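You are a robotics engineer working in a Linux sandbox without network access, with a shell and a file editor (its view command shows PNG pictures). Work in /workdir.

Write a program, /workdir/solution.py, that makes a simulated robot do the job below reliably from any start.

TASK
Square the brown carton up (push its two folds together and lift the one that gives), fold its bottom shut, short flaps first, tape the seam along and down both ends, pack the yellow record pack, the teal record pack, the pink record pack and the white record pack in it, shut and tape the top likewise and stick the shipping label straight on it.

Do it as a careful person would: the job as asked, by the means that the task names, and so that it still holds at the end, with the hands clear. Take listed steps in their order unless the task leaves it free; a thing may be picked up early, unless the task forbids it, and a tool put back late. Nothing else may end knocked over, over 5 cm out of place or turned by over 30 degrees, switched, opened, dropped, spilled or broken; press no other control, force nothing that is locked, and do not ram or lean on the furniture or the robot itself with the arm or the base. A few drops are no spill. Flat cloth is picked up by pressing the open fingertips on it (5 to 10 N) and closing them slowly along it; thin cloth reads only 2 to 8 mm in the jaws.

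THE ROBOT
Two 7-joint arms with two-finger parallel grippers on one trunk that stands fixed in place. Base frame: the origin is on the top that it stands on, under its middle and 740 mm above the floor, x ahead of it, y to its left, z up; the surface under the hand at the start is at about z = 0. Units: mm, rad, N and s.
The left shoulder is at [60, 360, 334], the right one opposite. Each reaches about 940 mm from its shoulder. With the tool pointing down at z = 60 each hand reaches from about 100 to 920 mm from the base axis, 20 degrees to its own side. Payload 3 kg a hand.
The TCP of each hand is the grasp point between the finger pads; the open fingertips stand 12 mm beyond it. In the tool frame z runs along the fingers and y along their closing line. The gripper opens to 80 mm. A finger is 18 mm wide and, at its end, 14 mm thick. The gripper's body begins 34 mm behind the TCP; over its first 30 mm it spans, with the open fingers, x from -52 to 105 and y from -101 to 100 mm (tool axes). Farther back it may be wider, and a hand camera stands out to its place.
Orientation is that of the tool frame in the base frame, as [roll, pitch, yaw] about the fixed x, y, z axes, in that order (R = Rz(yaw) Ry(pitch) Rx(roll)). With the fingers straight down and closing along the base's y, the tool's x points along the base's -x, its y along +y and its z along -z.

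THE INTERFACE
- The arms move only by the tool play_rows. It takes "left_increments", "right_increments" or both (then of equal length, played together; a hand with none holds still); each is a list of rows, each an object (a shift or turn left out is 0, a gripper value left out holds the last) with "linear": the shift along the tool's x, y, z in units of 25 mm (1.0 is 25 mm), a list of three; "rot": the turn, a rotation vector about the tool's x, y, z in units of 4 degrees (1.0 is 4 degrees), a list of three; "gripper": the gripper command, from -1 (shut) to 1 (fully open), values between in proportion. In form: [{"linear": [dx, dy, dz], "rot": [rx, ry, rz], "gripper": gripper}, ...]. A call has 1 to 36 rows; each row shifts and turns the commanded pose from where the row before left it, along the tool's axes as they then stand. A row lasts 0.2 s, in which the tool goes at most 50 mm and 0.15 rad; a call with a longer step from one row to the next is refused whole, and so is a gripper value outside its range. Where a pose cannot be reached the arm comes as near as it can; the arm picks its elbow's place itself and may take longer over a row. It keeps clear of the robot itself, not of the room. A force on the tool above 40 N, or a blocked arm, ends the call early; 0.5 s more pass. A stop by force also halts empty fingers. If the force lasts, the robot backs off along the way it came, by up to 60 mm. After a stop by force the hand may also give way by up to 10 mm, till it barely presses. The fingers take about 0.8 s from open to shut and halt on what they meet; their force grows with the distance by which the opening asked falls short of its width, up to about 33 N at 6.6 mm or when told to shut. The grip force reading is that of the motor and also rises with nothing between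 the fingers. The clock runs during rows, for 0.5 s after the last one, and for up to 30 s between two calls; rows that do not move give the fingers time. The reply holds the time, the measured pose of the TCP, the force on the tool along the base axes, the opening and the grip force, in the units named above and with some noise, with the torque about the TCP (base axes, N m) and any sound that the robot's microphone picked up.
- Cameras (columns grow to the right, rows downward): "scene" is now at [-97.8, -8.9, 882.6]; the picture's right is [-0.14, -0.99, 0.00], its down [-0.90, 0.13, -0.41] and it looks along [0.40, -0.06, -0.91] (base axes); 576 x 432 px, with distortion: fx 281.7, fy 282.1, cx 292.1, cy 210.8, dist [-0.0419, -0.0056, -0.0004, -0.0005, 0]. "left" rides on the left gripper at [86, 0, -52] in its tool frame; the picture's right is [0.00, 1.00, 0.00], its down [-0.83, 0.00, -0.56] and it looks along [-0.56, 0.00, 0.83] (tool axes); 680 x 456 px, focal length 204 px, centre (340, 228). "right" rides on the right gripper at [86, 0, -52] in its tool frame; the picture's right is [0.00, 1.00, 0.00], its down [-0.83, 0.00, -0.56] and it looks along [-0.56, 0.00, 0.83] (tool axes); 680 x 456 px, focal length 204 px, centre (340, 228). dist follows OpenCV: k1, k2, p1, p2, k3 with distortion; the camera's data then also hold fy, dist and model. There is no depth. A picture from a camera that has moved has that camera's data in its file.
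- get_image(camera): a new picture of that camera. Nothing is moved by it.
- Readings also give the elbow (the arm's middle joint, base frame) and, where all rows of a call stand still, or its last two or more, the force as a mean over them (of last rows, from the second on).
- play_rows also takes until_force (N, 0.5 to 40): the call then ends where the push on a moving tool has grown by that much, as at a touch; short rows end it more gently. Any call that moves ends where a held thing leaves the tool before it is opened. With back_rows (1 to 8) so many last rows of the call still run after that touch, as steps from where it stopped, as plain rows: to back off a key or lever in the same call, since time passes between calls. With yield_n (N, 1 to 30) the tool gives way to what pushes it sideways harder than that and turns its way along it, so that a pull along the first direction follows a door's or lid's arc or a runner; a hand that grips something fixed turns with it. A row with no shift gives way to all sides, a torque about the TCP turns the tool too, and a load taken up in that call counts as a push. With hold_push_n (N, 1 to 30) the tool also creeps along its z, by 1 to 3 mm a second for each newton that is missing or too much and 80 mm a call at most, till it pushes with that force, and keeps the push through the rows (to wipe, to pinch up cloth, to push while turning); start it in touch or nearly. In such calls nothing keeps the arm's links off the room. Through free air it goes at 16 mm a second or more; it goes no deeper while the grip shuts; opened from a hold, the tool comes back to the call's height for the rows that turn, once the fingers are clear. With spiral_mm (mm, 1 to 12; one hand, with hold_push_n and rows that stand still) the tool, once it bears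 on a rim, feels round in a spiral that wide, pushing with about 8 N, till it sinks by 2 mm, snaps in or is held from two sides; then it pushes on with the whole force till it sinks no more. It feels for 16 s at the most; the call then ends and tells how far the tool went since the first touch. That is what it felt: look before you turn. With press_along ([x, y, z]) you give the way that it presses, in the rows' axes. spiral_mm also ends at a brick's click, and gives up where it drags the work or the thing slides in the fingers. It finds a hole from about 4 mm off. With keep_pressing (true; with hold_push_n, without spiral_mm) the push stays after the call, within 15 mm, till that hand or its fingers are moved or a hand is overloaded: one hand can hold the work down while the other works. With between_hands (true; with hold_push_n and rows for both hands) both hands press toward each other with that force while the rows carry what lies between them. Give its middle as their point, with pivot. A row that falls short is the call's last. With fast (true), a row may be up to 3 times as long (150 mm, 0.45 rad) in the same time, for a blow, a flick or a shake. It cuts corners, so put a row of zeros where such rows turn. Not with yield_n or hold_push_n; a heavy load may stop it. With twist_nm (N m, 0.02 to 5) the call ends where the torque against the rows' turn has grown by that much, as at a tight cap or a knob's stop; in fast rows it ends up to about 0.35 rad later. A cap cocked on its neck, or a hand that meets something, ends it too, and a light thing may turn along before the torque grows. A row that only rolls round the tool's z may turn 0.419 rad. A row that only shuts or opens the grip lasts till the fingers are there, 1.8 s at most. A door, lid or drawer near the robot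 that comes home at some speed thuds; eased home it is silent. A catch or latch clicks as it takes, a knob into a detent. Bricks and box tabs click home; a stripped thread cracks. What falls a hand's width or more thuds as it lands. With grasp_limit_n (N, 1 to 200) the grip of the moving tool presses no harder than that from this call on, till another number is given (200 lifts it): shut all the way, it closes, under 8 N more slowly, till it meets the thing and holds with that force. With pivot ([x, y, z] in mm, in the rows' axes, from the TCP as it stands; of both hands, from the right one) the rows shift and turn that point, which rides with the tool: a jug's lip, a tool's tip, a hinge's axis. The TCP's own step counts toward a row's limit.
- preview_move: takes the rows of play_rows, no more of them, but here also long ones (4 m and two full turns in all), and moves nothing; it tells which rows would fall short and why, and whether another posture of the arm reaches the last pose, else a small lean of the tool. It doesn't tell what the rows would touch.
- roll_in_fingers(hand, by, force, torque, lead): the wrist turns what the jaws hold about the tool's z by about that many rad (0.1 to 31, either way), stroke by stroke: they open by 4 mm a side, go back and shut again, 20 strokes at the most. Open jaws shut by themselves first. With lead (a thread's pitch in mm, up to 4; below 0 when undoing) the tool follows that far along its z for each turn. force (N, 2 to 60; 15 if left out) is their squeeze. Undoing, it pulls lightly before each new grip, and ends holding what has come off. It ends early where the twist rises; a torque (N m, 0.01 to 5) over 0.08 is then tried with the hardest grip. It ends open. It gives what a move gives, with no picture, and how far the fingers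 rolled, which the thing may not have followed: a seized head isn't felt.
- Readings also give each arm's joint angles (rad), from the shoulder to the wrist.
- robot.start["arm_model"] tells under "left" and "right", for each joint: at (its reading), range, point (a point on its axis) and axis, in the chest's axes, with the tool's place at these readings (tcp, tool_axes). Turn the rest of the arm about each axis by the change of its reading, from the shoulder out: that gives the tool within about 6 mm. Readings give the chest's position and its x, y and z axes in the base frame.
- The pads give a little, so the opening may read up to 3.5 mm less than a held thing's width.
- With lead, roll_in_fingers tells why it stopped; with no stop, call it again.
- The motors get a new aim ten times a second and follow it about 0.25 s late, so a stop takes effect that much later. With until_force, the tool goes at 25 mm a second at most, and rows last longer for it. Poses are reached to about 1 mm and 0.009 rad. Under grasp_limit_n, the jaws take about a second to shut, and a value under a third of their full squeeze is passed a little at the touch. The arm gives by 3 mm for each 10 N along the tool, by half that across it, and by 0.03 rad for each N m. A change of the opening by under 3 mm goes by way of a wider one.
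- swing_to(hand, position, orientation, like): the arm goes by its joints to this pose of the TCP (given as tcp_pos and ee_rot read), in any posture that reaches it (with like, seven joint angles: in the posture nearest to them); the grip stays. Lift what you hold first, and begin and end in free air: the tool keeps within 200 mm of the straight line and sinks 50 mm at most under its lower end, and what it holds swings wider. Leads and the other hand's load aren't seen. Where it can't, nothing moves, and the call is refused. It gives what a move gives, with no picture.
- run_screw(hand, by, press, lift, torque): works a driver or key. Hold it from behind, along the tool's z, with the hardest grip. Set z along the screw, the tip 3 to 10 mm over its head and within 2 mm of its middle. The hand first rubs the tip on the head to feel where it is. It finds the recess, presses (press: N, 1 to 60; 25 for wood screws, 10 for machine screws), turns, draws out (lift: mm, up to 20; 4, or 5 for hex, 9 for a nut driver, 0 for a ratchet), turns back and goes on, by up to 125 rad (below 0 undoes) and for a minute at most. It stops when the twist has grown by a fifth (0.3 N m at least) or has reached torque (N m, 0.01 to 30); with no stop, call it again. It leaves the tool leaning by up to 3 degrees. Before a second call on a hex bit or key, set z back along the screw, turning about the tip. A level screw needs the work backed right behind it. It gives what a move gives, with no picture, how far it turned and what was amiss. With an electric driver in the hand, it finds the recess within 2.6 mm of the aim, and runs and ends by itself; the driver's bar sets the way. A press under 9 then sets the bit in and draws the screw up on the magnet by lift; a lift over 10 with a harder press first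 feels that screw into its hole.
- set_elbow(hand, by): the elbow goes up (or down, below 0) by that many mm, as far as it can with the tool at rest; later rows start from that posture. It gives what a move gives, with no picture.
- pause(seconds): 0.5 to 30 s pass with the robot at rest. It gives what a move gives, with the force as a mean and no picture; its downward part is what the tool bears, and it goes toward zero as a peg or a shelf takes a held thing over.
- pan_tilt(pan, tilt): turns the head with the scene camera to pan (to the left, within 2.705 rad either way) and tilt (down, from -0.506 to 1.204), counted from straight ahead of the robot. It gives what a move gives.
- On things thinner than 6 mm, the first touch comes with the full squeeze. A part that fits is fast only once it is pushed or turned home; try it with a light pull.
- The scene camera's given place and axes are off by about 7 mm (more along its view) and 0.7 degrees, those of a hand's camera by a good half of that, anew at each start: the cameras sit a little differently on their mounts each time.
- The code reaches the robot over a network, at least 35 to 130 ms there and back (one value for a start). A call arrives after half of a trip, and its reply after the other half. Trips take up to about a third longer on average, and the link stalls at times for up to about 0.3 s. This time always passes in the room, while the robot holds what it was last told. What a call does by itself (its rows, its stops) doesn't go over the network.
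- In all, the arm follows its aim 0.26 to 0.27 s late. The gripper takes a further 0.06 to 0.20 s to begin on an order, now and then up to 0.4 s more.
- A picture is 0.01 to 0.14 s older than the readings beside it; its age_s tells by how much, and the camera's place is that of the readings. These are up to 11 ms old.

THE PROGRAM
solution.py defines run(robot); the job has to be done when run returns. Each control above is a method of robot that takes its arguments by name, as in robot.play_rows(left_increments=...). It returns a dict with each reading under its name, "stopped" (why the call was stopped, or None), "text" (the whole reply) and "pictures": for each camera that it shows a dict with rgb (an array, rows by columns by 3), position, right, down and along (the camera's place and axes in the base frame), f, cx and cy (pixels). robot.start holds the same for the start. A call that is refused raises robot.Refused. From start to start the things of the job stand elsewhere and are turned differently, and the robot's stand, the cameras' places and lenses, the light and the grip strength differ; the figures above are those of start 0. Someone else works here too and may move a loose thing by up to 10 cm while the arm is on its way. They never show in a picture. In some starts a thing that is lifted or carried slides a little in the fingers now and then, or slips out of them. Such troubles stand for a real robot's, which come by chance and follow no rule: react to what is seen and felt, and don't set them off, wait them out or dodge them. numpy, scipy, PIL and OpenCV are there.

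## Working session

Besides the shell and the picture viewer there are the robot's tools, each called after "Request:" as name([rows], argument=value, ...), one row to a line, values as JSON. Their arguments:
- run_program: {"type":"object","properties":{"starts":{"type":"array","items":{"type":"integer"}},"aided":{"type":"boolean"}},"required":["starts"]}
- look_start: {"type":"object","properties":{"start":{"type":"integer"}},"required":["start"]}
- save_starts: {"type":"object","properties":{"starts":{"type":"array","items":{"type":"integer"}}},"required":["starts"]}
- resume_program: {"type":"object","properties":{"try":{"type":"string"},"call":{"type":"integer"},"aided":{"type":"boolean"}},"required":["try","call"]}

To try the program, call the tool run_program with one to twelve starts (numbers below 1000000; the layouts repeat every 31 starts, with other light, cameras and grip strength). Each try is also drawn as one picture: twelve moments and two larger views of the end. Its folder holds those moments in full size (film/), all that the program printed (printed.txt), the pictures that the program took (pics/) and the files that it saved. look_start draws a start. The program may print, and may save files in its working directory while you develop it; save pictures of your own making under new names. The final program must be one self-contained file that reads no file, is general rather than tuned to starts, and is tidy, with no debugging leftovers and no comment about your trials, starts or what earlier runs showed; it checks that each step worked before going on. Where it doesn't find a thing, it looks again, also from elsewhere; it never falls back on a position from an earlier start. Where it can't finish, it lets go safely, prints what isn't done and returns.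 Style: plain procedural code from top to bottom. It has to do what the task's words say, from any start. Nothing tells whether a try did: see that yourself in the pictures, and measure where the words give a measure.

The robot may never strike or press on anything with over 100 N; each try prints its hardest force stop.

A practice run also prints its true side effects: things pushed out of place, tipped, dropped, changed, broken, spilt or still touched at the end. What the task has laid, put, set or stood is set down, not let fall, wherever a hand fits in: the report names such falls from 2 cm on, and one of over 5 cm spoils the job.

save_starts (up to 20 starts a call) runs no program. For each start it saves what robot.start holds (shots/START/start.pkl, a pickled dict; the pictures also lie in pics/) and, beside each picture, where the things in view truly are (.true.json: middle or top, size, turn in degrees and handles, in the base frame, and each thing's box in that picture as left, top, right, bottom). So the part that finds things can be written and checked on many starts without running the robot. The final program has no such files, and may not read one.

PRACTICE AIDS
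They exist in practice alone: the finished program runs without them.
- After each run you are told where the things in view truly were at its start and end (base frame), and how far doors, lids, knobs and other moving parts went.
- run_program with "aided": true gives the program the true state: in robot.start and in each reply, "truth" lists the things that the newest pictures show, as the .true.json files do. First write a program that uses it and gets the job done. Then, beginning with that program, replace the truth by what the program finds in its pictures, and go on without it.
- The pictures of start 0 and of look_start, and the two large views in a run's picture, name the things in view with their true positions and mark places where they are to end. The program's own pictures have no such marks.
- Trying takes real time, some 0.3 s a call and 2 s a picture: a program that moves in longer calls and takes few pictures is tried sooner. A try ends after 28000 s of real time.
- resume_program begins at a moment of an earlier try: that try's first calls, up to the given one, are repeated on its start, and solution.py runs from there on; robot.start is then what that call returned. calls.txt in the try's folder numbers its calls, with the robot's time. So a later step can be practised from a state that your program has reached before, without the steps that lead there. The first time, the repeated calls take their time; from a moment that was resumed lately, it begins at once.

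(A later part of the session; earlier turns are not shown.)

Request:
run_program(starts=[25,4,6,10,15,17,19,21], aided=true)

```text
start 25: the program ran to its end; ended at 183 s after 100 calls; force stops 0; side effects: ds carton is still touched; ds carton right is still touched; ds carton back is still touched; ds carton left is still touched; ds carton left bottom is still touched; ds carton back bottom is still touched; picture: runs/063_start25/film.png
truly, at the start (base frame, mm): yellow record pack middle [139.0, 155.0, 92.0], turned -88.0 degrees; brown carton inside top [117.0, -90.0, 94.0], turned -90.0 degrees; teal record pack middle [219.0, 159.0, 92.0], turned -91.0 degrees; pink record pack middle [299.0, 155.0, 92.0], turned -90.0 degrees; white record pack middle [379.0, 159.0, 92.0], turned -92.0 degrees; shipping label middle [324.0, -470.0, 75.0], turned -90.0 degrees; leaflet middle [540.0, -180.0, 133.0], turned -90.0 degrees; brown carton back top flap middle [363.0, -270.0, 12.0], turned to 0.0 degrees (shut 90.0, open 0.0); brown carton front top flap middle [363.0, -90.0, 2.0], turned to 0.0 degrees (shut 90.0, open 0.0); brown carton left top flap middle [359.0, -75.0, 9.0], turned to 0.0 degrees (shut 90.0, open 0.0); label feeder middle [350.0, -470.0, 38.0], turned -90.0 degrees; brown carton back wall middle [214.0, -270.0, 12.0], turned to 178.0 degrees (shut 90.0, open 0.0)
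truly, at the end (base frame, mm): brown carton middle [365.0, 360.0, 87.0], turned -84.0 degrees; yellow record pack middle [513.0, -610.0, 92.0], turned -180.0 degrees; teal record pack middle [392.0, -748.0, 92.0], turned 90.0 degrees; pink record pack middle [451.0, -750.0, 92.0], turned 90.0 degrees; white record pack middle [513.0, -749.0, 92.0], turned -90.0 degrees; shipping label middle [324.0, -470.0, 75.0], turned -90.0 degrees; brown carton left wall middle [356.0, 375.0, 244.0], turned to 105.5 degrees (shut 90.0, open 0.0); brown carton right wall middle [372.0, 238.0, 81.0], turned to 105.5 degrees (shut 90.0, open 0.0); brown carton back wall middle [363.0, 254.0, 238.0], turned to 74.5 degrees (shut 90.0, open 0.0); brown carton left top flap middle [501.0, 383.0, 251.0], turned to 0.0 degrees (shut 90.0, open 0.0); brown carton right top flap middle [516.0, 246.0, 88.0], turned to -0.0 degrees (shut 90.0, open 0.0); brown carton back top flap middle [511.0, 262.0, 245.0], turned to -0.0 degrees (shut 90.0, open 0.0); brown carton front top flap middle [513.0, 367.0, 95.0], turned to 0.1 degrees (shut 90.0, open 0.0); brown carton left bottom flap middle [212.0, 368.0, 237.0], turned to 0.3 degrees (shut 90.0, open 0.0); brown carton right bottom flap middle [227.0, 232.0, 74.0], turned to 1.4 degrees (shut 90.0, open 0.0); brown carton back bottom flap middle [215.0, 250.0, 227.0], turned to 6.4 degrees (shut 90.0, open 0.0)
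truly, parts that move: brown carton back top flap turns from 90 (shut) to 0 (open) degrees: 0 at the start, -0.1 to 0 on the way, -0 at the end; brown carton front top flap turns from 90 (shut) to 0 (open) degrees: 0 at the start, 0 to 0.1 on the way, 0.1 at the end; brown carton left top flap turns from 90 (shut) to 0 (open) degrees: 0 at the start, 0 to 0 on the way, 0 at the end; brown carton back wall turns from 90 (shut) to 0 (open) degrees: 178 at the start, 74.5 to 178 on the way, 74.5 at the end; brown carton left wall turns from 90 (shut) to 0 (open) degrees: 2 at the start, 2 to 105.5 on the way, 105.5 at the end; brown carton left bottom flap turns from 90 (shut) to 0 (open) degrees: 0 at the start, 0 to 0.3 on the way, 0.3 at the end; brown carton back bottom flap turns from 90 (shut) to 0 (open) degrees: 0 at the start, 0 to 6.4 on the way, 6.4 at the end; brown carton front bottom flap turns from 90 (shut) to 0 (open) degrees: 0 at the start, 0 to 0.1 on the way, 0.1 at the end
Stopped at squaring the carton up: stopped in row 22 (left hand): the arm was blocked (upper arm on something outside); the commanded pose is now the measured one.
Not done: squaring the carton up; standing it up; folding the bottom shut; taping the bottom; turning the carton over; opening the top; packing the yellow pack; packing the teal pack; packing the pink pack; packing the white pack; folding the top shut; taping the top; sticking the label on

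start 4: the program ran to its end; ended at 190 s after 104 calls; force stops 0; side effects: none; picture: runs/063_start4/film.png
truly, at the start (base frame, mm): yellow record pack middle [137.0, 183.0, 92.0], turned -95.0 degrees; brown carton inside top [103.0, -119.0, 94.0], turned -81.0 degrees; teal record pack middle [203.0, 141.0, 92.0], turned -96.0 degrees; pink record pack middle [292.0, 175.0, 92.0], turned -77.0 degrees; white record pack middle [425.0, 173.0, 92.0], turned -72.0 degrees; shipping label middle [279.0, -447.0, 75.0], turned -104.0 degrees; leaflet middle [546.0, -234.0, 133.0], turned -92.0 degrees; brown carton back top flap middle [375.0, -256.0, 12.0], turned to 0.0 degrees (shut 90.0, open 0.0)
truly, at the end (base frame, mm): brown carton middle [361.0, 370.0, 2.0], turned -82.0 degrees; yellow record pack middle [319.0, -797.0, 92.0], turned -92.0 degrees; teal record pack middle [377.0, -799.0, 92.0], turned 88.0 degrees; shipping label middle [279.0, -447.0, 75.0], turned -104.0 degrees; brown carton left wall middle [352.0, 437.0, 85.0], turned to 63.9 degrees (shut 90.0, open 0.0); brown carton left top flap middle [495.0, 458.0, 85.0], turned to 0.0 degrees (shut 90.0, open 0.0); brown carton right wall middle [382.0, 226.0, 84.0], turned to 63.9 degrees (shut 90.0, open 0.0); brown carton back wall middle [373.0, 292.0, 167.0], turned to 116.1 degrees (shut 90.0, open 0.0); brown carton left bottom flap middle [208.0, 416.0, 85.0], turned to 0.6 degrees (shut 90.0, open 0.0); brown carton right bottom flap middle [239.0, 205.0, 84.0], turned to 0.2 degrees (shut 90.0, open 0.0); brown carton back bottom flap middle [225.0, 271.0, 168.0], turned to -0.6 degrees (shut 90.0, open 0.0); brown carton front top flap middle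 [509.0, 392.0, 3.0], turned to 0.9 degrees (shut 90.0, open 0.0); brown carton right top flap middle [526.0, 247.0, 84.0], turned to 0.8 degrees (shut 90.0, open 0.0); brown carton back top flap middle [520.0, 313.0, 167.0], turned to -0.1 degrees (shut 90.0, open 0.0); brown carton front bottom flap middle [214.0, 349.0, 2.0], turned to 0.9 degrees (shut 90.0, open 0.0); leaflet middle [546.0, -234.0, 133.0], turned -92.0 degrees
truly, parts that move: brown carton back top flap turns from 90 (shut) to 0 (open) degrees: 0 at the start, -0.1 to 0 on the way, -0.1 at the end; brown carton left top flap turns from 90 (shut) to 0 (open) degrees: 0 at the start, 0 to 0 on the way, 0 at the end; brown carton front top flap turns from 90 (shut) to 0 (open) degrees: 0 at the start, 0 to 1.2 on the way, 0.9 at the end; brown carton back wall turns from 90 (shut) to 0 (open) degrees: 178 at the start, 46.4 to 178 on the way, 116.1 at the end; brown carton left wall turns from 90 (shut) to 0 (open) degrees: 2 at the start, 2 to 133.6 on the way, 63.9 at the end; brown carton back bottom flap turns from 90 (shut) to 0 (open) degrees: 0 at the start, -5.3 to 0 on the way, -0.6 at the end; brown carton left bottom flap turns from 90 (shut) to 0 (open) degrees: 0 at the start, 0 to 8.3 on the way, 0.6 at the end; brown carton front bottom flap turns from 90 (shut) to 0 (open) degrees: 0 at the start, 0 to 1.1 on the way, 0.9 at the end
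Stopped at squaring the carton up: not square.
Not done: squaring the carton up; standing it up; folding the bottom shut; taping the bottom; turning the carton over; opening the top; packing the yellow pack; packing the teal pack; packing the pink pack; packing the white pack; folding the top shut; taping the top; sticking the label on

start 6: the program ran to its end; ended at 423 s after 220 calls; force stops 0; side effects: none; picture: runs/063_start6/film.png
truly, at the start (base frame, mm): yellow record pack middle [145.0, 133.0, 92.0], turned -105.0 degrees; brown carton inside top [137.0, -134.0, 94.0], turned -85.0 degrees; teal record pack middle [223.0, 159.0, 92.0], turned -92.0 degrees; pink record pack middle [312.0, 145.0, 92.0], turned -79.0 degrees; white record pack middle [398.0, 167.0, 92.0], turned -86.0 degrees; shipping label middle [395.0, -479.0, 75.0], turned -91.0 degrees; label feeder middle [421.0, -480.0, 38.0], turned -91.0 degrees; leaflet middle [538.0, -122.0, 133.0], turned -89.0 degrees; brown carton back top flap middle [398.0, -291.0, 12.0], turned to -0.0 degrees (shut 90.0, open 0.0); brown carton left top flap middle [377.0, -98.0, 9.0], turned to 0.0 degrees (shut 90.0, open 0.0); brown carton front top flap middle [382.0, -112.0, 2.0], turned to 0.0 degrees (shut 90.0, open 0.0)
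truly, at the end (base frame, mm): brown carton middle [401.0, 51.0, 105.0], turned -90.0 degrees; yellow record pack middle [340.0, -694.0, 92.0], turned -89.0 degrees; teal record pack middle [400.0, -696.0, 92.0], turned -89.0 degrees; pink record pack middle [460.0, -693.0, 92.0], turned -89.0 degrees; white record pack middle [520.0, -692.0, 92.0], turned -89.0 degrees; shipping label middle [395.0, -479.0, 75.0], turned -91.0 degrees; brown carton front top flap middle [401.0, 51.0, 254.0], turned to 0.2 degrees (shut 90.0, open 0.0); brown carton back top flap middle [219.0, 50.0, 254.0], turned to 1.2 degrees (shut 90.0, open 0.0); brown carton left top flap middle [310.0, 157.0, 250.0], turned to 0.0 degrees (shut 90.0, open 0.0); brown carton right top flap middle [309.0, -56.0, 250.0], turned to -0.0 degrees (shut 90.0, open 0.0); brown carton back wall middle [217.0, 50.0, 106.0], turned to 90.5 degrees (shut 90.0, open 0.0); brown carton left wall middle [309.0, 157.0, 105.0], turned to 89.5 degrees (shut 90.0, open 0.0); brown carton right wall middle [309.0, -56.0, 105.0], turned to 89.5 degrees (shut 90.0, open 0.0); leaflet middle [539.0, -122.0, 133.0], turned -89.0 degrees; brown carton right bottom flap middle [308.0, -11.0, 6.0], turned to 89.7 degrees (shut 90.0, open 0.0)
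truly, parts that move: brown carton back top flap turns from 90 (shut) to 0 (open) degrees: -0 at the start, -0.1 to 1.9 on the way, 1.2 at the end; brown carton left top flap turns from 90 (shut) to 0 (open) degrees: 0 at the start, 0 to 0 on the way, 0 at the end; brown carton front top flap turns from 90 (shut) to 0 (open) degrees: 0 at the start, 0 to 1.7 on the way, 0.2 at the end; brown carton left wall turns from 90 (shut) to 0 (open) degrees: 2 at the start, 2 to 133.1 on the way, 89.5 at the end; brown carton back wall turns from 90 (shut) to 0 (open) degrees: 178 at the start, 46.9 to 178 on the way, 90.5 at the end; brown carton left bottom flap turns from 90 (shut) to 0 (open) degrees: 0 at the start, -6.5 to 93.6 on the way, 89.7 at the end; brown carton front bottom flap turns from 90 (shut) to 0 (open) degrees: 0 at the start, -1.5 to 90 on the way, 89.9 at the end; brown carton back bottom flap turns from 90 (shut) to 0 (open) degrees: 0 at the start, -1.5 to 90 on the way, 89.8 at the end
Stopped at opening the top: the right arm does not reach there.
Not done: opening the top; packing the yellow pack; packing the teal pack; packing the pink pack; packing the white pack; folding the top shut; taping the top; sticking the label on

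start 10: the program ran to its end; ended at 189 s after 101 calls; force stops 0; side effects: ds carton is still touched; ds carton right is still touched; ds carton back is still touched; ds carton left is still touched; ds carton left bottom is still touched; ds carton back bottom is still touched; picture: runs/063_start10/film.png
truly, at the start (base frame, mm): yellow record pack middle [110.0, 154.0, 92.0], turned -97.0 degrees; brown carton inside top [138.0, -131.0, 94.0], turned -92.0 degrees; teal record pack middle [173.0, 174.0, 92.0], turned -89.0 degrees; pink record pack middle [325.0, 153.0, 92.0], turned -91.0 degrees; white record pack middle [417.0, 177.0, 92.0], turned -80.0 degrees; shipping label middle [391.0, -492.0, 75.0], turned -75.0 degrees; leaflet middle [539.0, -156.0, 133.0], turned -91.0 degrees; brown carton back top flap middle [378.0, -319.0, 12.0], turned to 0.0 degrees (shut 90.0, open 0.0); label feeder middle [416.0, -485.0, 38.0], turned -75.0 degrees; brown carton front top flap middle [384.0, -139.0, 2.0], turned to 0.0 degrees (shut 90.0, open 0.0); brown carton left top flap middle [380.0, -124.0, 9.0], turned to 0.0 degrees (shut 90.0, open 0.0); brown carton back wall middle [229.0, -314.0, 12.0], turned to 178.0 degrees (shut 90.0, open 0.0)
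truly, at the end (base frame, mm): brown carton middle [362.0, 379.0, 86.0], turned -79.0 degrees; yellow record pack middle [319.0, -723.0, 92.0], turned -91.0 degrees; teal record pack middle [380.0, -723.0, 92.0], turned 89.0 degrees; pink record pack middle [441.0, -725.0, 92.0], turned -91.0 degrees; white record pack middle [501.0, -724.0, 92.0], turned -91.0 degrees; shipping label middle [391.0, -492.0, 75.0], turned -75.0 degrees; brown carton left wall middle [353.0, 395.0, 242.0], turned to 104.8 degrees (shut 90.0, open 0.0); brown carton right wall middle [380.0, 258.0, 80.0], turned to 104.8 degrees (shut 90.0, open 0.0); brown carton back wall middle [371.0, 274.0, 236.0], turned to 75.2 degrees (shut 90.0, open 0.0); brown carton left top flap middle [496.0, 416.0, 248.0], turned to 0.0 degrees (shut 90.0, open 0.0); brown carton right top flap middle [523.0, 279.0, 86.0], turned to -0.0 degrees (shut 90.0, open 0.0); brown carton back top flap middle [518.0, 295.0, 243.0], turned to -1.1 degrees (shut 90.0, open 0.0); brown carton front top flap middle [509.0, 401.0, 92.0], turned to 0.1 degrees (shut 90.0, open 0.0); brown carton left bottom flap middle [209.0, 373.0, 235.0], turned to 0.5 degrees (shut 90.0, open 0.0); brown carton right bottom flap middle [237.0, 237.0, 74.0], turned to 1.4 degrees (shut 90.0, open 0.0); brown carton back bottom flap middle [224.0, 256.0, 226.0], turned to 5.9 degrees (shut 90.0, open 0.0)
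truly, parts that move: brown carton back top flap turns from 90 (shut) to 0 (open) degrees: 0 at the start, -1.3 to 0 on the way, -1.1 at the end; brown carton front top flap turns from 90 (shut) to 0 (open) degrees: 0 at the start, 0 to 0.1 on the way, 0.1 at the end; brown carton left top flap turns from 90 (shut) to 0 (open) degrees: 0 at the start, 0 to 0 on the way, 0 at the end; brown carton back wall turns from 90 (shut) to 0 (open) degrees: 178 at the start, 75.2 to 178 on the way, 75.2 at the end; brown carton left wall turns from 90 (shut) to 0 (open) degrees: 2 at the start, 2 to 104.8 on the way, 104.8 at the end; brown carton left bottom flap turns from 90 (shut) to 0 (open) degrees: 0 at the start, 0 to 0.5 on the way, 0.5 at the end; brown carton front bottom flap turns from 90 (shut) to 0 (open) degrees: 0 at the start, 0 to 0 on the way, 0 at the end; brown carton back bottom flap turns from 90 (shut) to 0 (open) degrees: 0 at the start, 0 to 5.9 on the way, 5.9 at the end
Stopped at squaring the carton up: stopped in row 22 (left hand): the arm was blocked (upper arm on something outside); the commanded pose is now the measured one.
Not done: squaring the carton up; standing it up; folding the bottom shut; taping the bottom; turning the carton over; opening the top; packing the yellow pack; packing the teal pack; packing the pink pack; packing the white pack; folding the top shut; taping the top; sticking the label on

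start 15: the program ran to its end; ended at 190 s after 101 calls; force stops 0; side effects: ds carton is still touched; ds carton right is still touched; ds carton back is still touched; ds carton left is still touched; ds carton left bottom is still touched; ds carton back bottom is still touched; picture: runs/063_start15/film.png
truly, at the start (base frame, mm): yellow record pack middle [124.0, 167.0, 92.0], turned -89.0 degrees; brown carton inside top [70.0, -128.0, 94.0], turned -89.0 degrees; teal record pack middle [227.0, 192.0, 92.0], turned -101.0 degrees; pink record pack middle [302.0, 196.0, 92.0], turned -93.0 degrees; white record pack middle [418.0, 179.0, 92.0], turned -106.0 degrees; shipping label middle [372.0, -507.0, 75.0], turned -75.0 degrees; leaflet middle [543.0, -181.0, 133.0], turned -91.0 degrees; label feeder middle [397.0, -500.0, 38.0], turned -75.0 degrees; brown carton back top flap middle [319.0, -303.0, 12.0], turned to 0.0 degrees (shut 90.0, open 0.0); brown carton front top flap middle [316.0, -123.0, 2.0], turned to 0.0 degrees (shut 90.0, open 0.0); brown carton left top flap middle [311.0, -108.0, 9.0], turned to 0.0 degrees (shut 90.0, open 0.0)
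truly, at the end (base frame, mm): brown carton middle [360.0, 350.0, 86.0], turned -83.0 degrees; yellow record pack middle [325.0, -745.0, 92.0], turned -91.0 degrees; teal record pack middle [386.0, -748.0, 92.0], turned 89.0 degrees; pink record pack middle [445.0, -750.0, 92.0], turned -91.0 degrees; white record pack middle [504.0, -751.0, 92.0], turned -91.0 degrees; shipping label middle [372.0, -507.0, 75.0], turned -75.0 degrees; brown carton left wall middle [352.0, 365.0, 240.0], turned to 103.3 degrees (shut 90.0, open 0.0); brown carton right wall middle [368.0, 227.0, 79.0], turned to 103.3 degrees (shut 90.0, open 0.0); brown carton back wall middle [360.0, 241.0, 233.0], turned to 76.7 degrees (shut 90.0, open 0.0); brown carton left top flap middle [497.0, 374.0, 247.0], turned to 0.0 degrees (shut 90.0, open 0.0); brown carton right top flap middle [513.0, 236.0, 85.0], turned to -0.0 degrees (shut 90.0, open 0.0); brown carton back top flap middle [509.0, 251.0, 240.0], turned to 0.1 degrees (shut 90.0, open 0.0); brown carton front top flap middle [509.0, 360.0, 93.0], turned to 0.1 degrees (shut 90.0, open 0.0); brown carton left bottom flap middle [208.0, 356.0, 233.0], turned to 0.9 degrees (shut 90.0, open 0.0); brown carton right bottom flap middle [224.0, 219.0, 73.0], turned to 1.4 degrees (shut 90.0, open 0.0); brown carton front bottom flap middle [212.0, 340.0, 80.0], turned to 1.6 degrees (shut 90.0, open 0.0)
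truly, parts that move: brown carton back top flap turns from 90 (shut) to 0 (open) degrees: 0 at the start, 0 to 0.1 on the way, 0.1 at the end; brown carton front top flap turns from 90 (shut) to 0 (open) degrees: 0 at the start, 0 to 0.1 on the way, 0.1 at the end; brown carton left top flap turns from 90 (shut) to 0 (open) degrees: 0 at the start, 0 to 0 on the way, 0 at the end; brown carton left wall turns from 90 (shut) to 0 (open) degrees: 2 at the start, 2 to 103.3 on the way, 103.3 at the end; brown carton back wall turns from 90 (shut) to 0 (open) degrees: 178 at the start, 76.7 to 178 on the way, 76.7 at the end; brown carton right top flap turns from 90 (shut) to 0 (open) degrees: -0 at the start, -0 to -0 on the way, -0 at the end; brown carton left bottom flap turns from 90 (shut) to 0 (open) degrees: 0 at the start, 0 to 0.9 on the way, 0.9 at the end; brown carton front bottom flap turns from 90 (shut) to 0 (open) degrees: 0 at the start, 0 to 1.6 on the way, 1.6 at the end
Stopped at squaring the carton up: stopped in row 21 (left hand): the arm was blocked (upper arm on something outside); the commanded pose is now the measured one.
Not done: squaring the carton up; standing it up; folding the bottom shut; taping the bottom; turning the carton over; opening the top; packing the yellow pack; packing the teal pack; packing the pink pack; packing the white pack; folding the top shut; taping the top; sticking the label on

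start 17: the program ran to its end; ended at 195 s after 116 calls; force stops 0; side effects: ds carton is still touched; ds carton right is still touched; ds carton back is still touched; ds carton left is still touched; ds carton left bottom is still touched; ds carton back bottom is still touched; picture: runs/063_start17/film.png
truly, at the start (base frame, mm): yellow record pack middle [132.0, 170.0, 92.0], turned -100.0 degrees; brown carton inside top [94.0, -104.0, 94.0], turned -79.0 degrees; teal record pack middle [248.0, 198.0, 92.0], turned -90.0 degrees; pink record pack middle [311.0, 177.0, 92.0], turned -97.0 degrees; white record pack middle [415.0, 134.0, 92.0], turned -121.0 degrees; shipping label middle [373.0, -508.0, 75.0], turned -90.0 degrees; leaflet middle [535.0, -206.0, 133.0], turned -93.0 degrees; brown carton back top flap middle [370.0, -234.0, 12.0], turned to -0.1 degrees (shut 90.0, open 0.0); label feeder middle [399.0, -508.0, 38.0], turned -90.0 degrees; brown carton left top flap middle [329.0, -43.0, 9.0], turned to 0.0 degrees (shut 90.0, open 0.0)
truly, at the end (base frame, mm): brown carton middle [359.0, 345.0, 86.0], turned -85.0 degrees; yellow record pack middle [484.0, -635.0, 92.0], turned 177.0 degrees; teal record pack middle [356.0, -767.0, 92.0], turned -93.0 degrees; pink record pack middle [417.0, -771.0, 92.0], turned -93.0 degrees; white record pack middle [477.0, -773.0, 92.0], turned 87.0 degrees; shipping label middle [373.0, -508.0, 75.0], turned -90.0 degrees; brown carton left wall middle [350.0, 362.0, 239.0], turned to 102.1 degrees (shut 90.0, open 0.0); brown carton right wall middle [362.0, 219.0, 80.0], turned to 102.1 degrees (shut 90.0, open 0.0); brown carton back wall middle [354.0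, 236.0, 233.0], turned to 77.9 degrees (shut 90.0, open 0.0); brown carton right top flap middle [507.0, 223.0, 88.0], turned to -0.0 degrees (shut 90.0, open 0.0); brown carton left top flap middle [495.0, 365.0, 247.0], turned to 0.0 degrees (shut 90.0, open 0.0); brown carton back top flap middle [502.0, 239.0, 241.0], turned to -0.5 degrees (shut 90.0, open 0.0); brown carton front top flap middle [508.0, 349.0, 94.0], turned to 0.2 degrees (shut 90.0, open 0.0); brown carton left bottom flap middle [206.0, 357.0, 231.0], turned to 1.0 degrees (shut 90.0, open 0.0); brown carton right bottom flap middle [218.0, 217.0, 73.0], turned to 1.4 degrees (shut 90.0, open 0.0); brown carton front bottom flap middle [210.0, 340.0, 79.0], turned to 1.8 degrees (shut 90.0, open 0.0)
truly, parts that move: brown carton back top flap turns from 90 (shut) to 0 (open) degrees: -0.1 at the start, -0.5 to -0.1 on the way, -0.5 at the end; brown carton left top flap turns from 90 (shut) to 0 (open) degrees: 0 at the start, 0 to 0 on the way, 0 at the end; brown carton front top flap turns from 90 (shut) to 0 (open) degrees: 0 at the start, 0 to 0.2 on the way, 0.2 at the end; brown carton back wall turns from 90 (shut) to 0 (open) degrees: 178 at the start, 77.9 to 178 on the way, 77.9 at the end; brown carton left wall turns from 90 (shut) to 0 (open) degrees: 2 at the start, 2 to 102.1 on the way, 102.1 at the end; brown carton back bottom flap turns from 90 (shut) to 0 (open) degrees: 0 at the start, 0 to 0.1 on the way, 0.1 at the end; brown carton left bottom flap turns from 90 (shut) to 0 (open) degrees: 0 at the start, 0 to 1 on the way, 1 at the end; brown carton front bottom flap turns from 90 (shut) to 0 (open) degrees: 0 at the start, 0 to 1.8 on the way, 1.8 at the end
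Stopped at squaring the carton up: stopped in row 21 (left hand): the arm was blocked (upper arm on something outside); the commanded pose is now the measured one.
Not done: squaring the carton up; standing it up; folding the bottom shut; taping the bottom; turning the carton over; opening the top; packing the yellow pack; packing the teal pack; packing the pink pack; packing the white pack; folding the top shut; taping the top; sticking the label on

start 19: the program ran to its end; ended at 175 s after 99 calls; force stops 0; side effects: ds carton is still touched; ds carton right is still touched; ds carton back is still touched; ds carton left is still touched; ds carton left bottom is still touched; ds carton back bottom is still touched; picture: runs/063_start19/film.png
truly, at the start (base frame, mm): yellow record pack middle [141.0, 177.0, 92.0], turned -109.0 degrees; brown carton inside top [104.0, -69.0, 94.0], turned -93.0 degrees; teal record pack middle [241.0, 152.0, 92.0], turned -94.0 degrees; pink record pack middle [315.0, 176.0, 92.0], turned -87.0 degrees; white record pack middle [408.0, 140.0, 92.0], turned -79.0 degrees; shipping label middle [363.0, -510.0, 75.0], turned -93.0 degrees; leaflet middle [526.0, -206.0, 133.0], turned -93.0 degrees; brown carton back top flap middle [340.0, -261.0, 12.0], turned to 0.0 degrees (shut 90.0, open 0.0); brown carton left top flap middle [347.0, -66.0, 9.0], turned to 0.0 degrees (shut 90.0, open 0.0); brown carton front top flap middle [350.0, -82.0, 2.0], turned to 0.0 degrees (shut 90.0, open 0.0)
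truly, at the end (base frame, mm): brown carton middle [359.0, 344.0, 86.0], turned -85.0 degrees; yellow record pack middle [288.0, -764.0, 92.0], turned -93.0 degrees; teal record pack middle [348.0, -768.0, 92.0], turned 87.0 degrees; pink record pack middle [408.0, -769.0, 92.0], turned -93.0 degrees; white record pack middle [468.0, -773.0, 92.0], turned -93.0 degrees; shipping label middle [363.0, -510.0, 75.0], turned -93.0 degrees; brown carton left wall middle [350.0, 361.0, 238.0], turned to 101.5 degrees (shut 90.0, open 0.0); brown carton right wall middle [364.0, 218.0, 81.0], turned to 101.5 degrees (shut 90.0, open 0.0); brown carton back wall middle [354.0, 234.0, 233.0], turned to 78.5 degrees (shut 90.0, open 0.0); brown carton left top flap middle [495.0, 365.0, 247.0], turned to 0.0 degrees (shut 90.0, open 0.0); brown carton right top flap middle [508.0, 222.0, 89.0], turned to -0.0 degrees (shut 90.0, open 0.0); brown carton back top flap middle [503.0, 239.0, 242.0], turned to -0.1 degrees (shut 90.0, open 0.0); brown carton front top flap middle [508.0, 349.0, 95.0], turned to 0.0 degrees (shut 90.0, open 0.0); brown carton left bottom flap middle [205.0, 356.0, 229.0], turned to 1.3 degrees (shut 90.0, open 0.0); brown carton right bottom flap middle [219.0, 214.0, 73.0], turned to 1.6 degrees (shut 90.0, open 0.0); brown carton back bottom flap middle [206.0, 232.0, 222.0], turned to 3.6 degrees (shut 90.0, open 0.0)
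truly, parts that move: brown carton back top flap turns from 90 (shut) to 0 (open) degrees: 0 at the start, -0.1 to 0 on the way, -0.1 at the end; brown carton left top flap turns from 90 (shut) to 0 (open) degrees: 0 at the start, 0 to 0 on the way, 0 at the end; brown carton front top flap turns from 90 (shut) to 0 (open) degrees: 0 at the start, 0 to 0.1 on the way, 0 at the end; brown carton back wall turns from 90 (shut) to 0 (open) degrees: 178 at the start, 78.5 to 178 on the way, 78.5 at the end; brown carton left wall turns from 90 (shut) to 0 (open) degrees: 2 at the start, 2 to 101.5 on the way, 101.5 at the end; brown carton left bottom flap turns from 90 (shut) to 0 (open) degrees: 0 at the start, 0 to 1.3 on the way, 1.3 at the end; brown carton front bottom flap turns from 90 (shut) to 0 (open) degrees: 0 at the start, 0 to 0 on the way, 0 at the end; brown carton right wall turns from 90 (shut) to 0 (open) degrees: 2 at the start, 2 to 101.5 on the way, 101.5 at the end
Stopped at squaring the carton up: stopped in row 21 (left hand): the arm was blocked (upper arm on something outside); the commanded pose is now the measured one.
Not done: squaring the carton up; standing it up; folding the bottom shut; taping the bottom; turning the carton over; opening the top; packing the yellow pack; packing the teal pack; packing the pink pack; packing the white pack; folding the top shut; taping the top; sticking the label on

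start 21: the program ran to its end; ended at 530 s after 289 calls; force stops 0; side effects: none; picture: runs/063_start21/film.png
truly, at the start (base frame, mm): yellow record pack middle [132.0, 146.0, 92.0], turned -76.0 degrees; brown carton inside top [90.0, -133.0, 94.0], turned -97.0 degrees; teal record pack middle [215.0, 135.0, 92.0], turned -85.0 degrees; pink record pack middle [285.0, 142.0, 92.0], turned -89.0 degrees; white record pack middle [406.0, 95.0, 92.0], turned -75.0 degrees; shipping label middle [369.0, -536.0, 75.0], turned -109.0 degrees; leaflet middle [523.0, -235.0, 133.0], turned -92.0 degrees; label feeder middle [394.0, -545.0, 38.0], turned -109.0 degrees; brown carton back top flap middle [311.0, -343.0, 12.0], turned to 0.0 degrees (shut 90.0, open 0.0); brown carton left top flap middle [332.0, -149.0, 9.0], turned to 0.0 degrees (shut 90.0, open 0.0)
truly, at the end (base frame, mm): brown carton middle [400.0, 51.0, 105.0], turned -91.0 degrees; yellow record pack middle [295.0, -798.0, 92.0], turned -92.0 degrees; teal record pack middle [354.0, -799.0, 92.0], turned 88.0 degrees; pink record pack middle [415.0, -801.0, 92.0], turned 88.0 degrees; white record pack middle [474.0, -804.0, 92.0], turned 88.0 degrees; shipping label middle [369.0, -536.0, 75.0], turned -109.0 degrees; brown carton front top flap middle [400.0, 51.0, 254.0], turned to 0.0 degrees (shut 90.0, open 0.0); brown carton back top flap middle [217.0, 50.0, 254.0], turned to 1.2 degrees (shut 90.0, open 0.0); brown carton left top flap middle [309.0, 157.0, 250.0], turned to 0.0 degrees (shut 90.0, open 0.0); brown carton right top flap middle [306.0, -57.0, 250.0], turned to -0.0 degrees (shut 90.0, open 0.0); brown carton back wall middle [216.0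, 50.0, 105.0], turned to 91.2 degrees (shut 90.0, open 0.0); brown carton left wall middle [309.0, 157.0, 105.0], turned to 88.8 degrees (shut 90.0, open 0.0); brown carton right wall middle [306.0, -57.0, 105.0], turned to 88.8 degrees (shut 90.0, open 0.0); brown carton right bottom flap middle [306.0, -11.0, 6.0], turned to 89.8 degrees (shut 90.0, open 0.0); leaflet middle [526.0, -234.0, 133.0], turned -93.0 degrees
truly, parts that move: brown carton back top flap turns from 90 (shut) to 0 (open) degrees: 0 at the start, -1.3 to 1.7 on the way, 1.2 at the end; brown carton left top flap turns from 90 (shut) to 0 (open) degrees: 0 at the start, 0 to 0 on the way, 0 at the end; brown carton front top flap turns from 90 (shut) to 0 (open) degrees: 0 at the start, 0 to 2.5 on the way, 0 at the end; brown carton left wall turns from 90 (shut) to 0 (open) degrees: 2 at the start, 2 to 133.7 on the way, 88.8 at the end; brown carton back wall turns from 90 (shut) to 0 (open) degrees: 178 at the start, 46.3 to 178 on the way, 91.2 at the end; brown carton right top flap turns from 90 (shut) to 0 (open) degrees: -0 at the start, -0 to -0 on the way, -0 at the end; brown carton left bottom flap turns from 90 (shut) to 0 (open) degrees: 0 at the start, -0.7 to 92.8 on the way, 89.8 at the end; brown carton front bottom flap turns from 90 (shut) to 0 (open) degrees: 0 at the start, -1.5 to 90.3 on the way, 90.1 at the end
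Stopped at opening the top: no posture of the arms reaches there.
Not done: opening the top; packing the yellow pack; packing the teal pack; packing the pink pack; packing the white pack; folding the top shut; taping the top; sticking the label on
```

```bash
cd /workdir/runs; for s in 25 4 21; do echo == $s; grep -E "drag|square|flat|lying" 063_start$s/log.txt | cut -c1-170; done
```

```text
== 25
    flat [213.5  15.    0. ] -90.0
    flat [213.5  15.    0. ] -90.0
    flat [213.5  15.    0. ] -90.0
#73 134 drag l(292,-71,34) F(0,0,-1) w80   
#74 136 drag/feel l(294,-70,27) F(0,0,2) w80  touch 
#75 137 drag l(294,-70,26) F(0,2,7) w80   
#76 139 drag l(296,-25,26) F(1,-3,10) w80 box(118,-52,94 y-88)  
#77 141 drag l(301,123,26) F(1,-4,12) w80 box(122,88,94 y-86)  
#78 143 drag l(308,270,26) F(0,-3,11) w80 box(129,231,94 y-84)  
#79 145 drag l(314,415,26) F(0,-3,12) w80   
#80 149 drag l(426,416,24) F(-2,0,5) w80 box(256,386,94 y-87)  
#81 150 drag l(424,415,120) F(1,0,0) w80   
    flat [346.9 495.9   0. ] -87.0
    flat [346.9 495.9   0. ] -87.0
#91 166 square l(364,519,26) F(0,0,-1) w0 r(388,85,32) F(0,0,0) w0   
#92 167 square/settle l(366,520,26) F(-1,1,0) w0 r(388,84,33) F(0,1,0) w0   
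#93 169 square l(367,518,15) F(0,0,0) w0 r(389,86,20) F(0,0,0) w0   
#94 171 square/feel l(367,507,15) F(0,0,1) w0 r(389,97,19) F(0,-2,0) w0  touch 
#95 174 square l(369,507,16) F(-1,18,0) w0 r(391,97,18) F(1,-18,1) w0   
#96 178 square l(368,508,36) F(-1,15,-1) w0 r(390,103,59) F(1,-15,-1) w0 bw=158 box(257,376,105 y-87) lw=22 rw=22  
#97 183 square l(376,441,172) F(6,7,-6) w0 r(393,175,160) F(4,-5,-2) w0 bw=75 box(269,284,141 y-84) lw=105 rw=105 STOP stopped in row 22 (left hand): the arm was blocked 
== 4
    flat [181.9  -0.2   0. ] -81.0
    flat [181.9  -0.2   0. ] -81.0
    flat [181.9  -0.2   0. ] -81.0
#72 133 drag l(275,-72,35) F(0,0,0) w80   
#73 135 drag/feel l(276,-72,27) F(0,1,1) w80  touch 
#74 136 drag l(275,-72,26) F(0,1,8) w80   
#75 138 drag l(277,8,26) F(0,-3,11) w80 box(105,-45,94 y-79)  
#76 140 drag l(300,127,26) F(-1,-3,11) w80 box(124,81,94 y-81)  
#77 142 drag l(326,245,26) F(0,-3,10) w80 box(147,213,94 y-86)  
#78 144 drag l(339,369,26) F(0,-3,10) w80 box(161,331,94 y-84)  
#79 147 drag l(423,367,24) F(-2,0,7) w80 box(251,339,94 y-87)  
#80 148 drag l(423,367,122) F(0,-1,0) w80   
    flat [341.9 448.9   0. ] -87.0
#83 155 square/hop_both   {'MISSED': [-0.3, 0.0, 0.3, 0.0, -0.0, -0.0, 0.0]}
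    flat [341.9 448.9   0. ] -87.0
#89 162 square l(360,472,25) F(0,0,-1) w0 r(382,37,31) F(1,0,0) w0   
#90 163 square/settle l(361,473,27) F(0,0,0) w0 r(384,38,32) F(0,1,0) w0   
#91 165 square l(362,471,15) F(0,0,0) w0 r(385,41,21) F(0,0,0) w0   
#92 168 square/feel l(363,461,17) F(0,0,-1) w0 r(385,50,20) F(0,0,0) w0  touch 
#93 170 square l(364,460,17) F(-1,17,0) w0 r(385,50,18) F(1,-17,0) w0   
#94 174 square l(364,461,37) F(0,16,-2) w0 r(384,56,61) F(2,-17,0) w0 bw=158 box(252,329,105 y-87) lw=22 rw=22  
#95 180 square l(366,354,193) F(-2,2,1) w0 r(380,167,176) F(3,-3,-3) w0 bB=-5 bw=46 box(266,200,136 y-83) lB=8 lw=134 rw=134  {'the left upper arm leant on something, up 
#96 186 square l(363,462,36) F(0,1,1) w0 r(377,195,192) F(0,0,0) w0 bB=-1 bw=119 box(270,311,127 y-80) lw=61 rw=61  {'the left upper arm leant on something, up to 7 N': '
#97 187 square l(362,474,27) F(0,0,0) w0 r(378,181,196) F(0,0,0) w0 box(266,332,114 y-80) lB=1  
#98 189 square l(358,545,87) F(0,1,0) w80 r(380,120,216) F(0,1,0) w80 bw=116 box(265,357,94 y-82) lw=64 rw=64  
    lying [361.0, 370.0, 2.0] -82.0 63.900000000000006
PRINT Stopped at squaring the carton up: not square.
== 21
    flat [198.6 -40.5   0. ] -97.0
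    flat [198.6 -40.5   0. ] -97.0
    flat [198.6 -40.5   0. ] -97.0
#76 134 drag l(268,-135,35) F(0,-1,0) w80   
#77 136 drag/feel l(268,-135,27) F(0,0,0) w80  touch 
#78 138 drag l(268,-135,26) F(-2,3,9) w80   
#79 139 drag l(272,-74,26) F(0,-3,9) w80 box(91,-89,94 y-92)  
#80 142 drag l(284,76,26) F(0,-4,11) w80 box(103,29,94 y-82)  
#81 144 drag l(300,225,26) F(0,-3,11) w80 box(120,182,94 y-83)  
#82 146 drag l(317,368,26) F(0,-3,11) w80 box(138,307,94 y-78)  
#83 149 drag l(423,365,24) F(-2,0,6) w80 box(250,317,94 y-82)  
#84 151 drag l(423,365,123) F(0,0,0) w80   
    flat [330.9 434.4   0. ] -82.0
#87 158 drag/hop   {'MISSED': [-0.3, -0.0, 0.3, 0.0, 0.0, -0.0, -0.0]}
#88 159 drag/hop   {'MISSED': [-0.3, -0.0, 0.3, 0.0, 0.0, -0.0, -0.0]}
#89 160 drag/hop   {'MISSED': [-0.3, -0.0, 0.3, 0.0, 0.0, -0.0, -0.0]}
#90 163 drag/hop   {'MISSED': [0.8, 0.0, -0.8, 0.0, -0.0, -0.0, 0.0]}
#91 165 drag/hop   {'MISSED': [0.8, 0.0, -0.8, 0.0, -0.0, -0.0, 0.0]}
#92 167 drag/hop   {'MISSED': [0.8, 0.0, -0.8, 0.0, -0.0, -0.0, 0.0]}
    flat [330.9 434.4   0. ] -82.0
#96 171 drag l(415,361,34) F(0,0,0) w80   
#97 173 drag/feel l(415,361,26) F(-1,0,0) w80  touch 
#98 174 drag l(415,361,24) F(-3,1,10) w80   
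#99 175 drag l(415,361,24) F(-4,2,11) w80   
#100 177 drag l(421,360,24) F(-3,2,11) w80   
#101 178 drag l(427,359,24) F(-4,2,11) w80 box(255,316,94 y-83)  
#102 179 drag l(425,362,24) F(2,-3,9) w80   
#103 180 drag l(424,364,24) F(1,-4,10) w80   
#104 182 drag l(424,365,121) F(1,0,0) w80   
    flat [332.9 436.4   0. ] -82.0
#107 189 drag/hop   {'MISSED': [-0.6, -0.0, 0.6, 0.0, 0.0, -0.0, 0.0]}
#108 191 drag/hop   {'MISSED': [-0.6, -0.0, 0.6, 0.0, 0.0, -0.0, -0.0]}
#109 192 drag/hop   {'MISSED': [-0.6, -0.0, 0.6, 0.0, 0.0, -0.0, -0.0]}
#110 195 drag/hop   {'MISSED': [1.1, 0.0, -1.1, 0.0, -0.0, -0.0, 0.0]}
#111 197 drag/hop   {'MISSED': [1.1, 0.0, -1.1, 0.0, -0.0, -0.0, 0.0]}
#112 200 drag/hop   {'MISSED': [1.1, 0.0, -1.1, 0.0, -0.0, -0.0, 0.0]}
    flat [332.9 436.4   0. ] -82.0
#117 205 drag l(416,363,32) F(-1,1,0) w80   
#118 207 drag/feel l(417,362,25) F(-1,1,1) w80  touch 
#119 208 drag l(417,362,24) F(-3,1,9) w79   
#120 209 drag l(417,362,24) F(-1,1,11) w80   
#121 211 drag l(422,362,24) F(-3,2,11) w80   
#122 212 drag l(428,360,24) F(-2,3,10) w79   
#123 213 drag l(425,361,24) F(2,-3,9) w80   
#124 214 drag l(424,364,24) F(1,-3,11) w80 box(252,321,94 y-83)  
#125 216 drag l(421,366,120) F(0,0,1) w80   
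    flat [335. 437.   0.] -83.0
#128 223 square/hop_both   {'MISSED': [-0.5, 0.0, 0.5, 0.0, -0.0, -0.0, 0.0]}
#129 225 square/hop_both   {'MISSED': [-0.5, 0.0, 0.5, 0.0, -0.0, -0.0, 0.0]}
#130 226 square/hop_both   {'MISSED': [-0.5, 0.0, 0.5, 0.0, -0.0, -0.0, 0.0]}
  REFUSED square/hop_both it found no way there; nothing moved
  REFUSED square/hop_both it found no way there; nothing moved
  REFUSED square/hop_both it found no way there; nothing moved
#134 236 square/hop_both l(352,463,74) F(0,1,0) w80   
  REFUSED square/hop_both it found no way there; nothing moved
  REFUSED square/hop_both it found no way there; nothing moved
  REFUSED square/hop_both it found no way there; nothing moved
#135 238 square/hop_both l(348,450,73) F(0,0,0) w80   
  REFUSED square/hop_both it found no way there; nothing moved
  REFUSED square/hop_both it found no way there; nothing moved
  REFUSED square/hop_both it found no way there; nothing moved
  REFUSED square/hop_both it found no way there; nothing moved
#136 240 square/hop_both l(345,441,74) F(0,-1,0) w80   
  REFUSED square/hop_both it found no way there; nothing moved
    flat [335. 437.   0.] -83.0
#145 255 square l(353,463,27) F(0,0,0) w0 r(405,30,31) F(0,0,0) w0   
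#146 256 square/settle l(351,462,26) F(0,0,1) w0 r(405,30,33) F(-1,0,0) w0   
#147 257 square l(352,459,14) F(0,0,0) w0 r(405,32,21) F(0,0,0) w0   
#148 260 square/feel l(353,450,13) F(0,0,0) w0 r(404,41,22) F(-1,0,0) w0  touch 
#149 262 square l(352,449,15) F(-2,18,1) w0 r(405,42,20) F(1,-18,2) w0   
#150 266 square l(354,452,36) F(3,21,-3) w0 r(405,46,60) F(3,-19,1) w0 bw=164 box(250,314,105 y-82) lw=16 rw=16  
#151 273 square l(366,346,192) F(0,2,0) w0 r(389,159,176) F(1,-2,-1) w0 bw=46 box(270,193,136 y-84) lw=134 rw=134  
#152 278 square l(352,451,35) F(-1,0,-1) w0 r(385,186,191) F(1,-1,3) w0 bw=93 box(258,311,107 y-85) lw=87 rw=87  
#153 280 square l(351,464,27) F(0,0,0) w0 r(388,172,196) F(0,0,1) w0 bw=102 box(257,325,94 y-85) lw=78 rw=78  
#154 281 square l(342,533,87) F(0,0,0) w80 r(395,111,216) F(-1,1,-1) w76   
    lying [354.0, 333.0, 2.0] -85.0 78.4
    lying [354.0, 333.0, 2.0] -85.0 78.4
```

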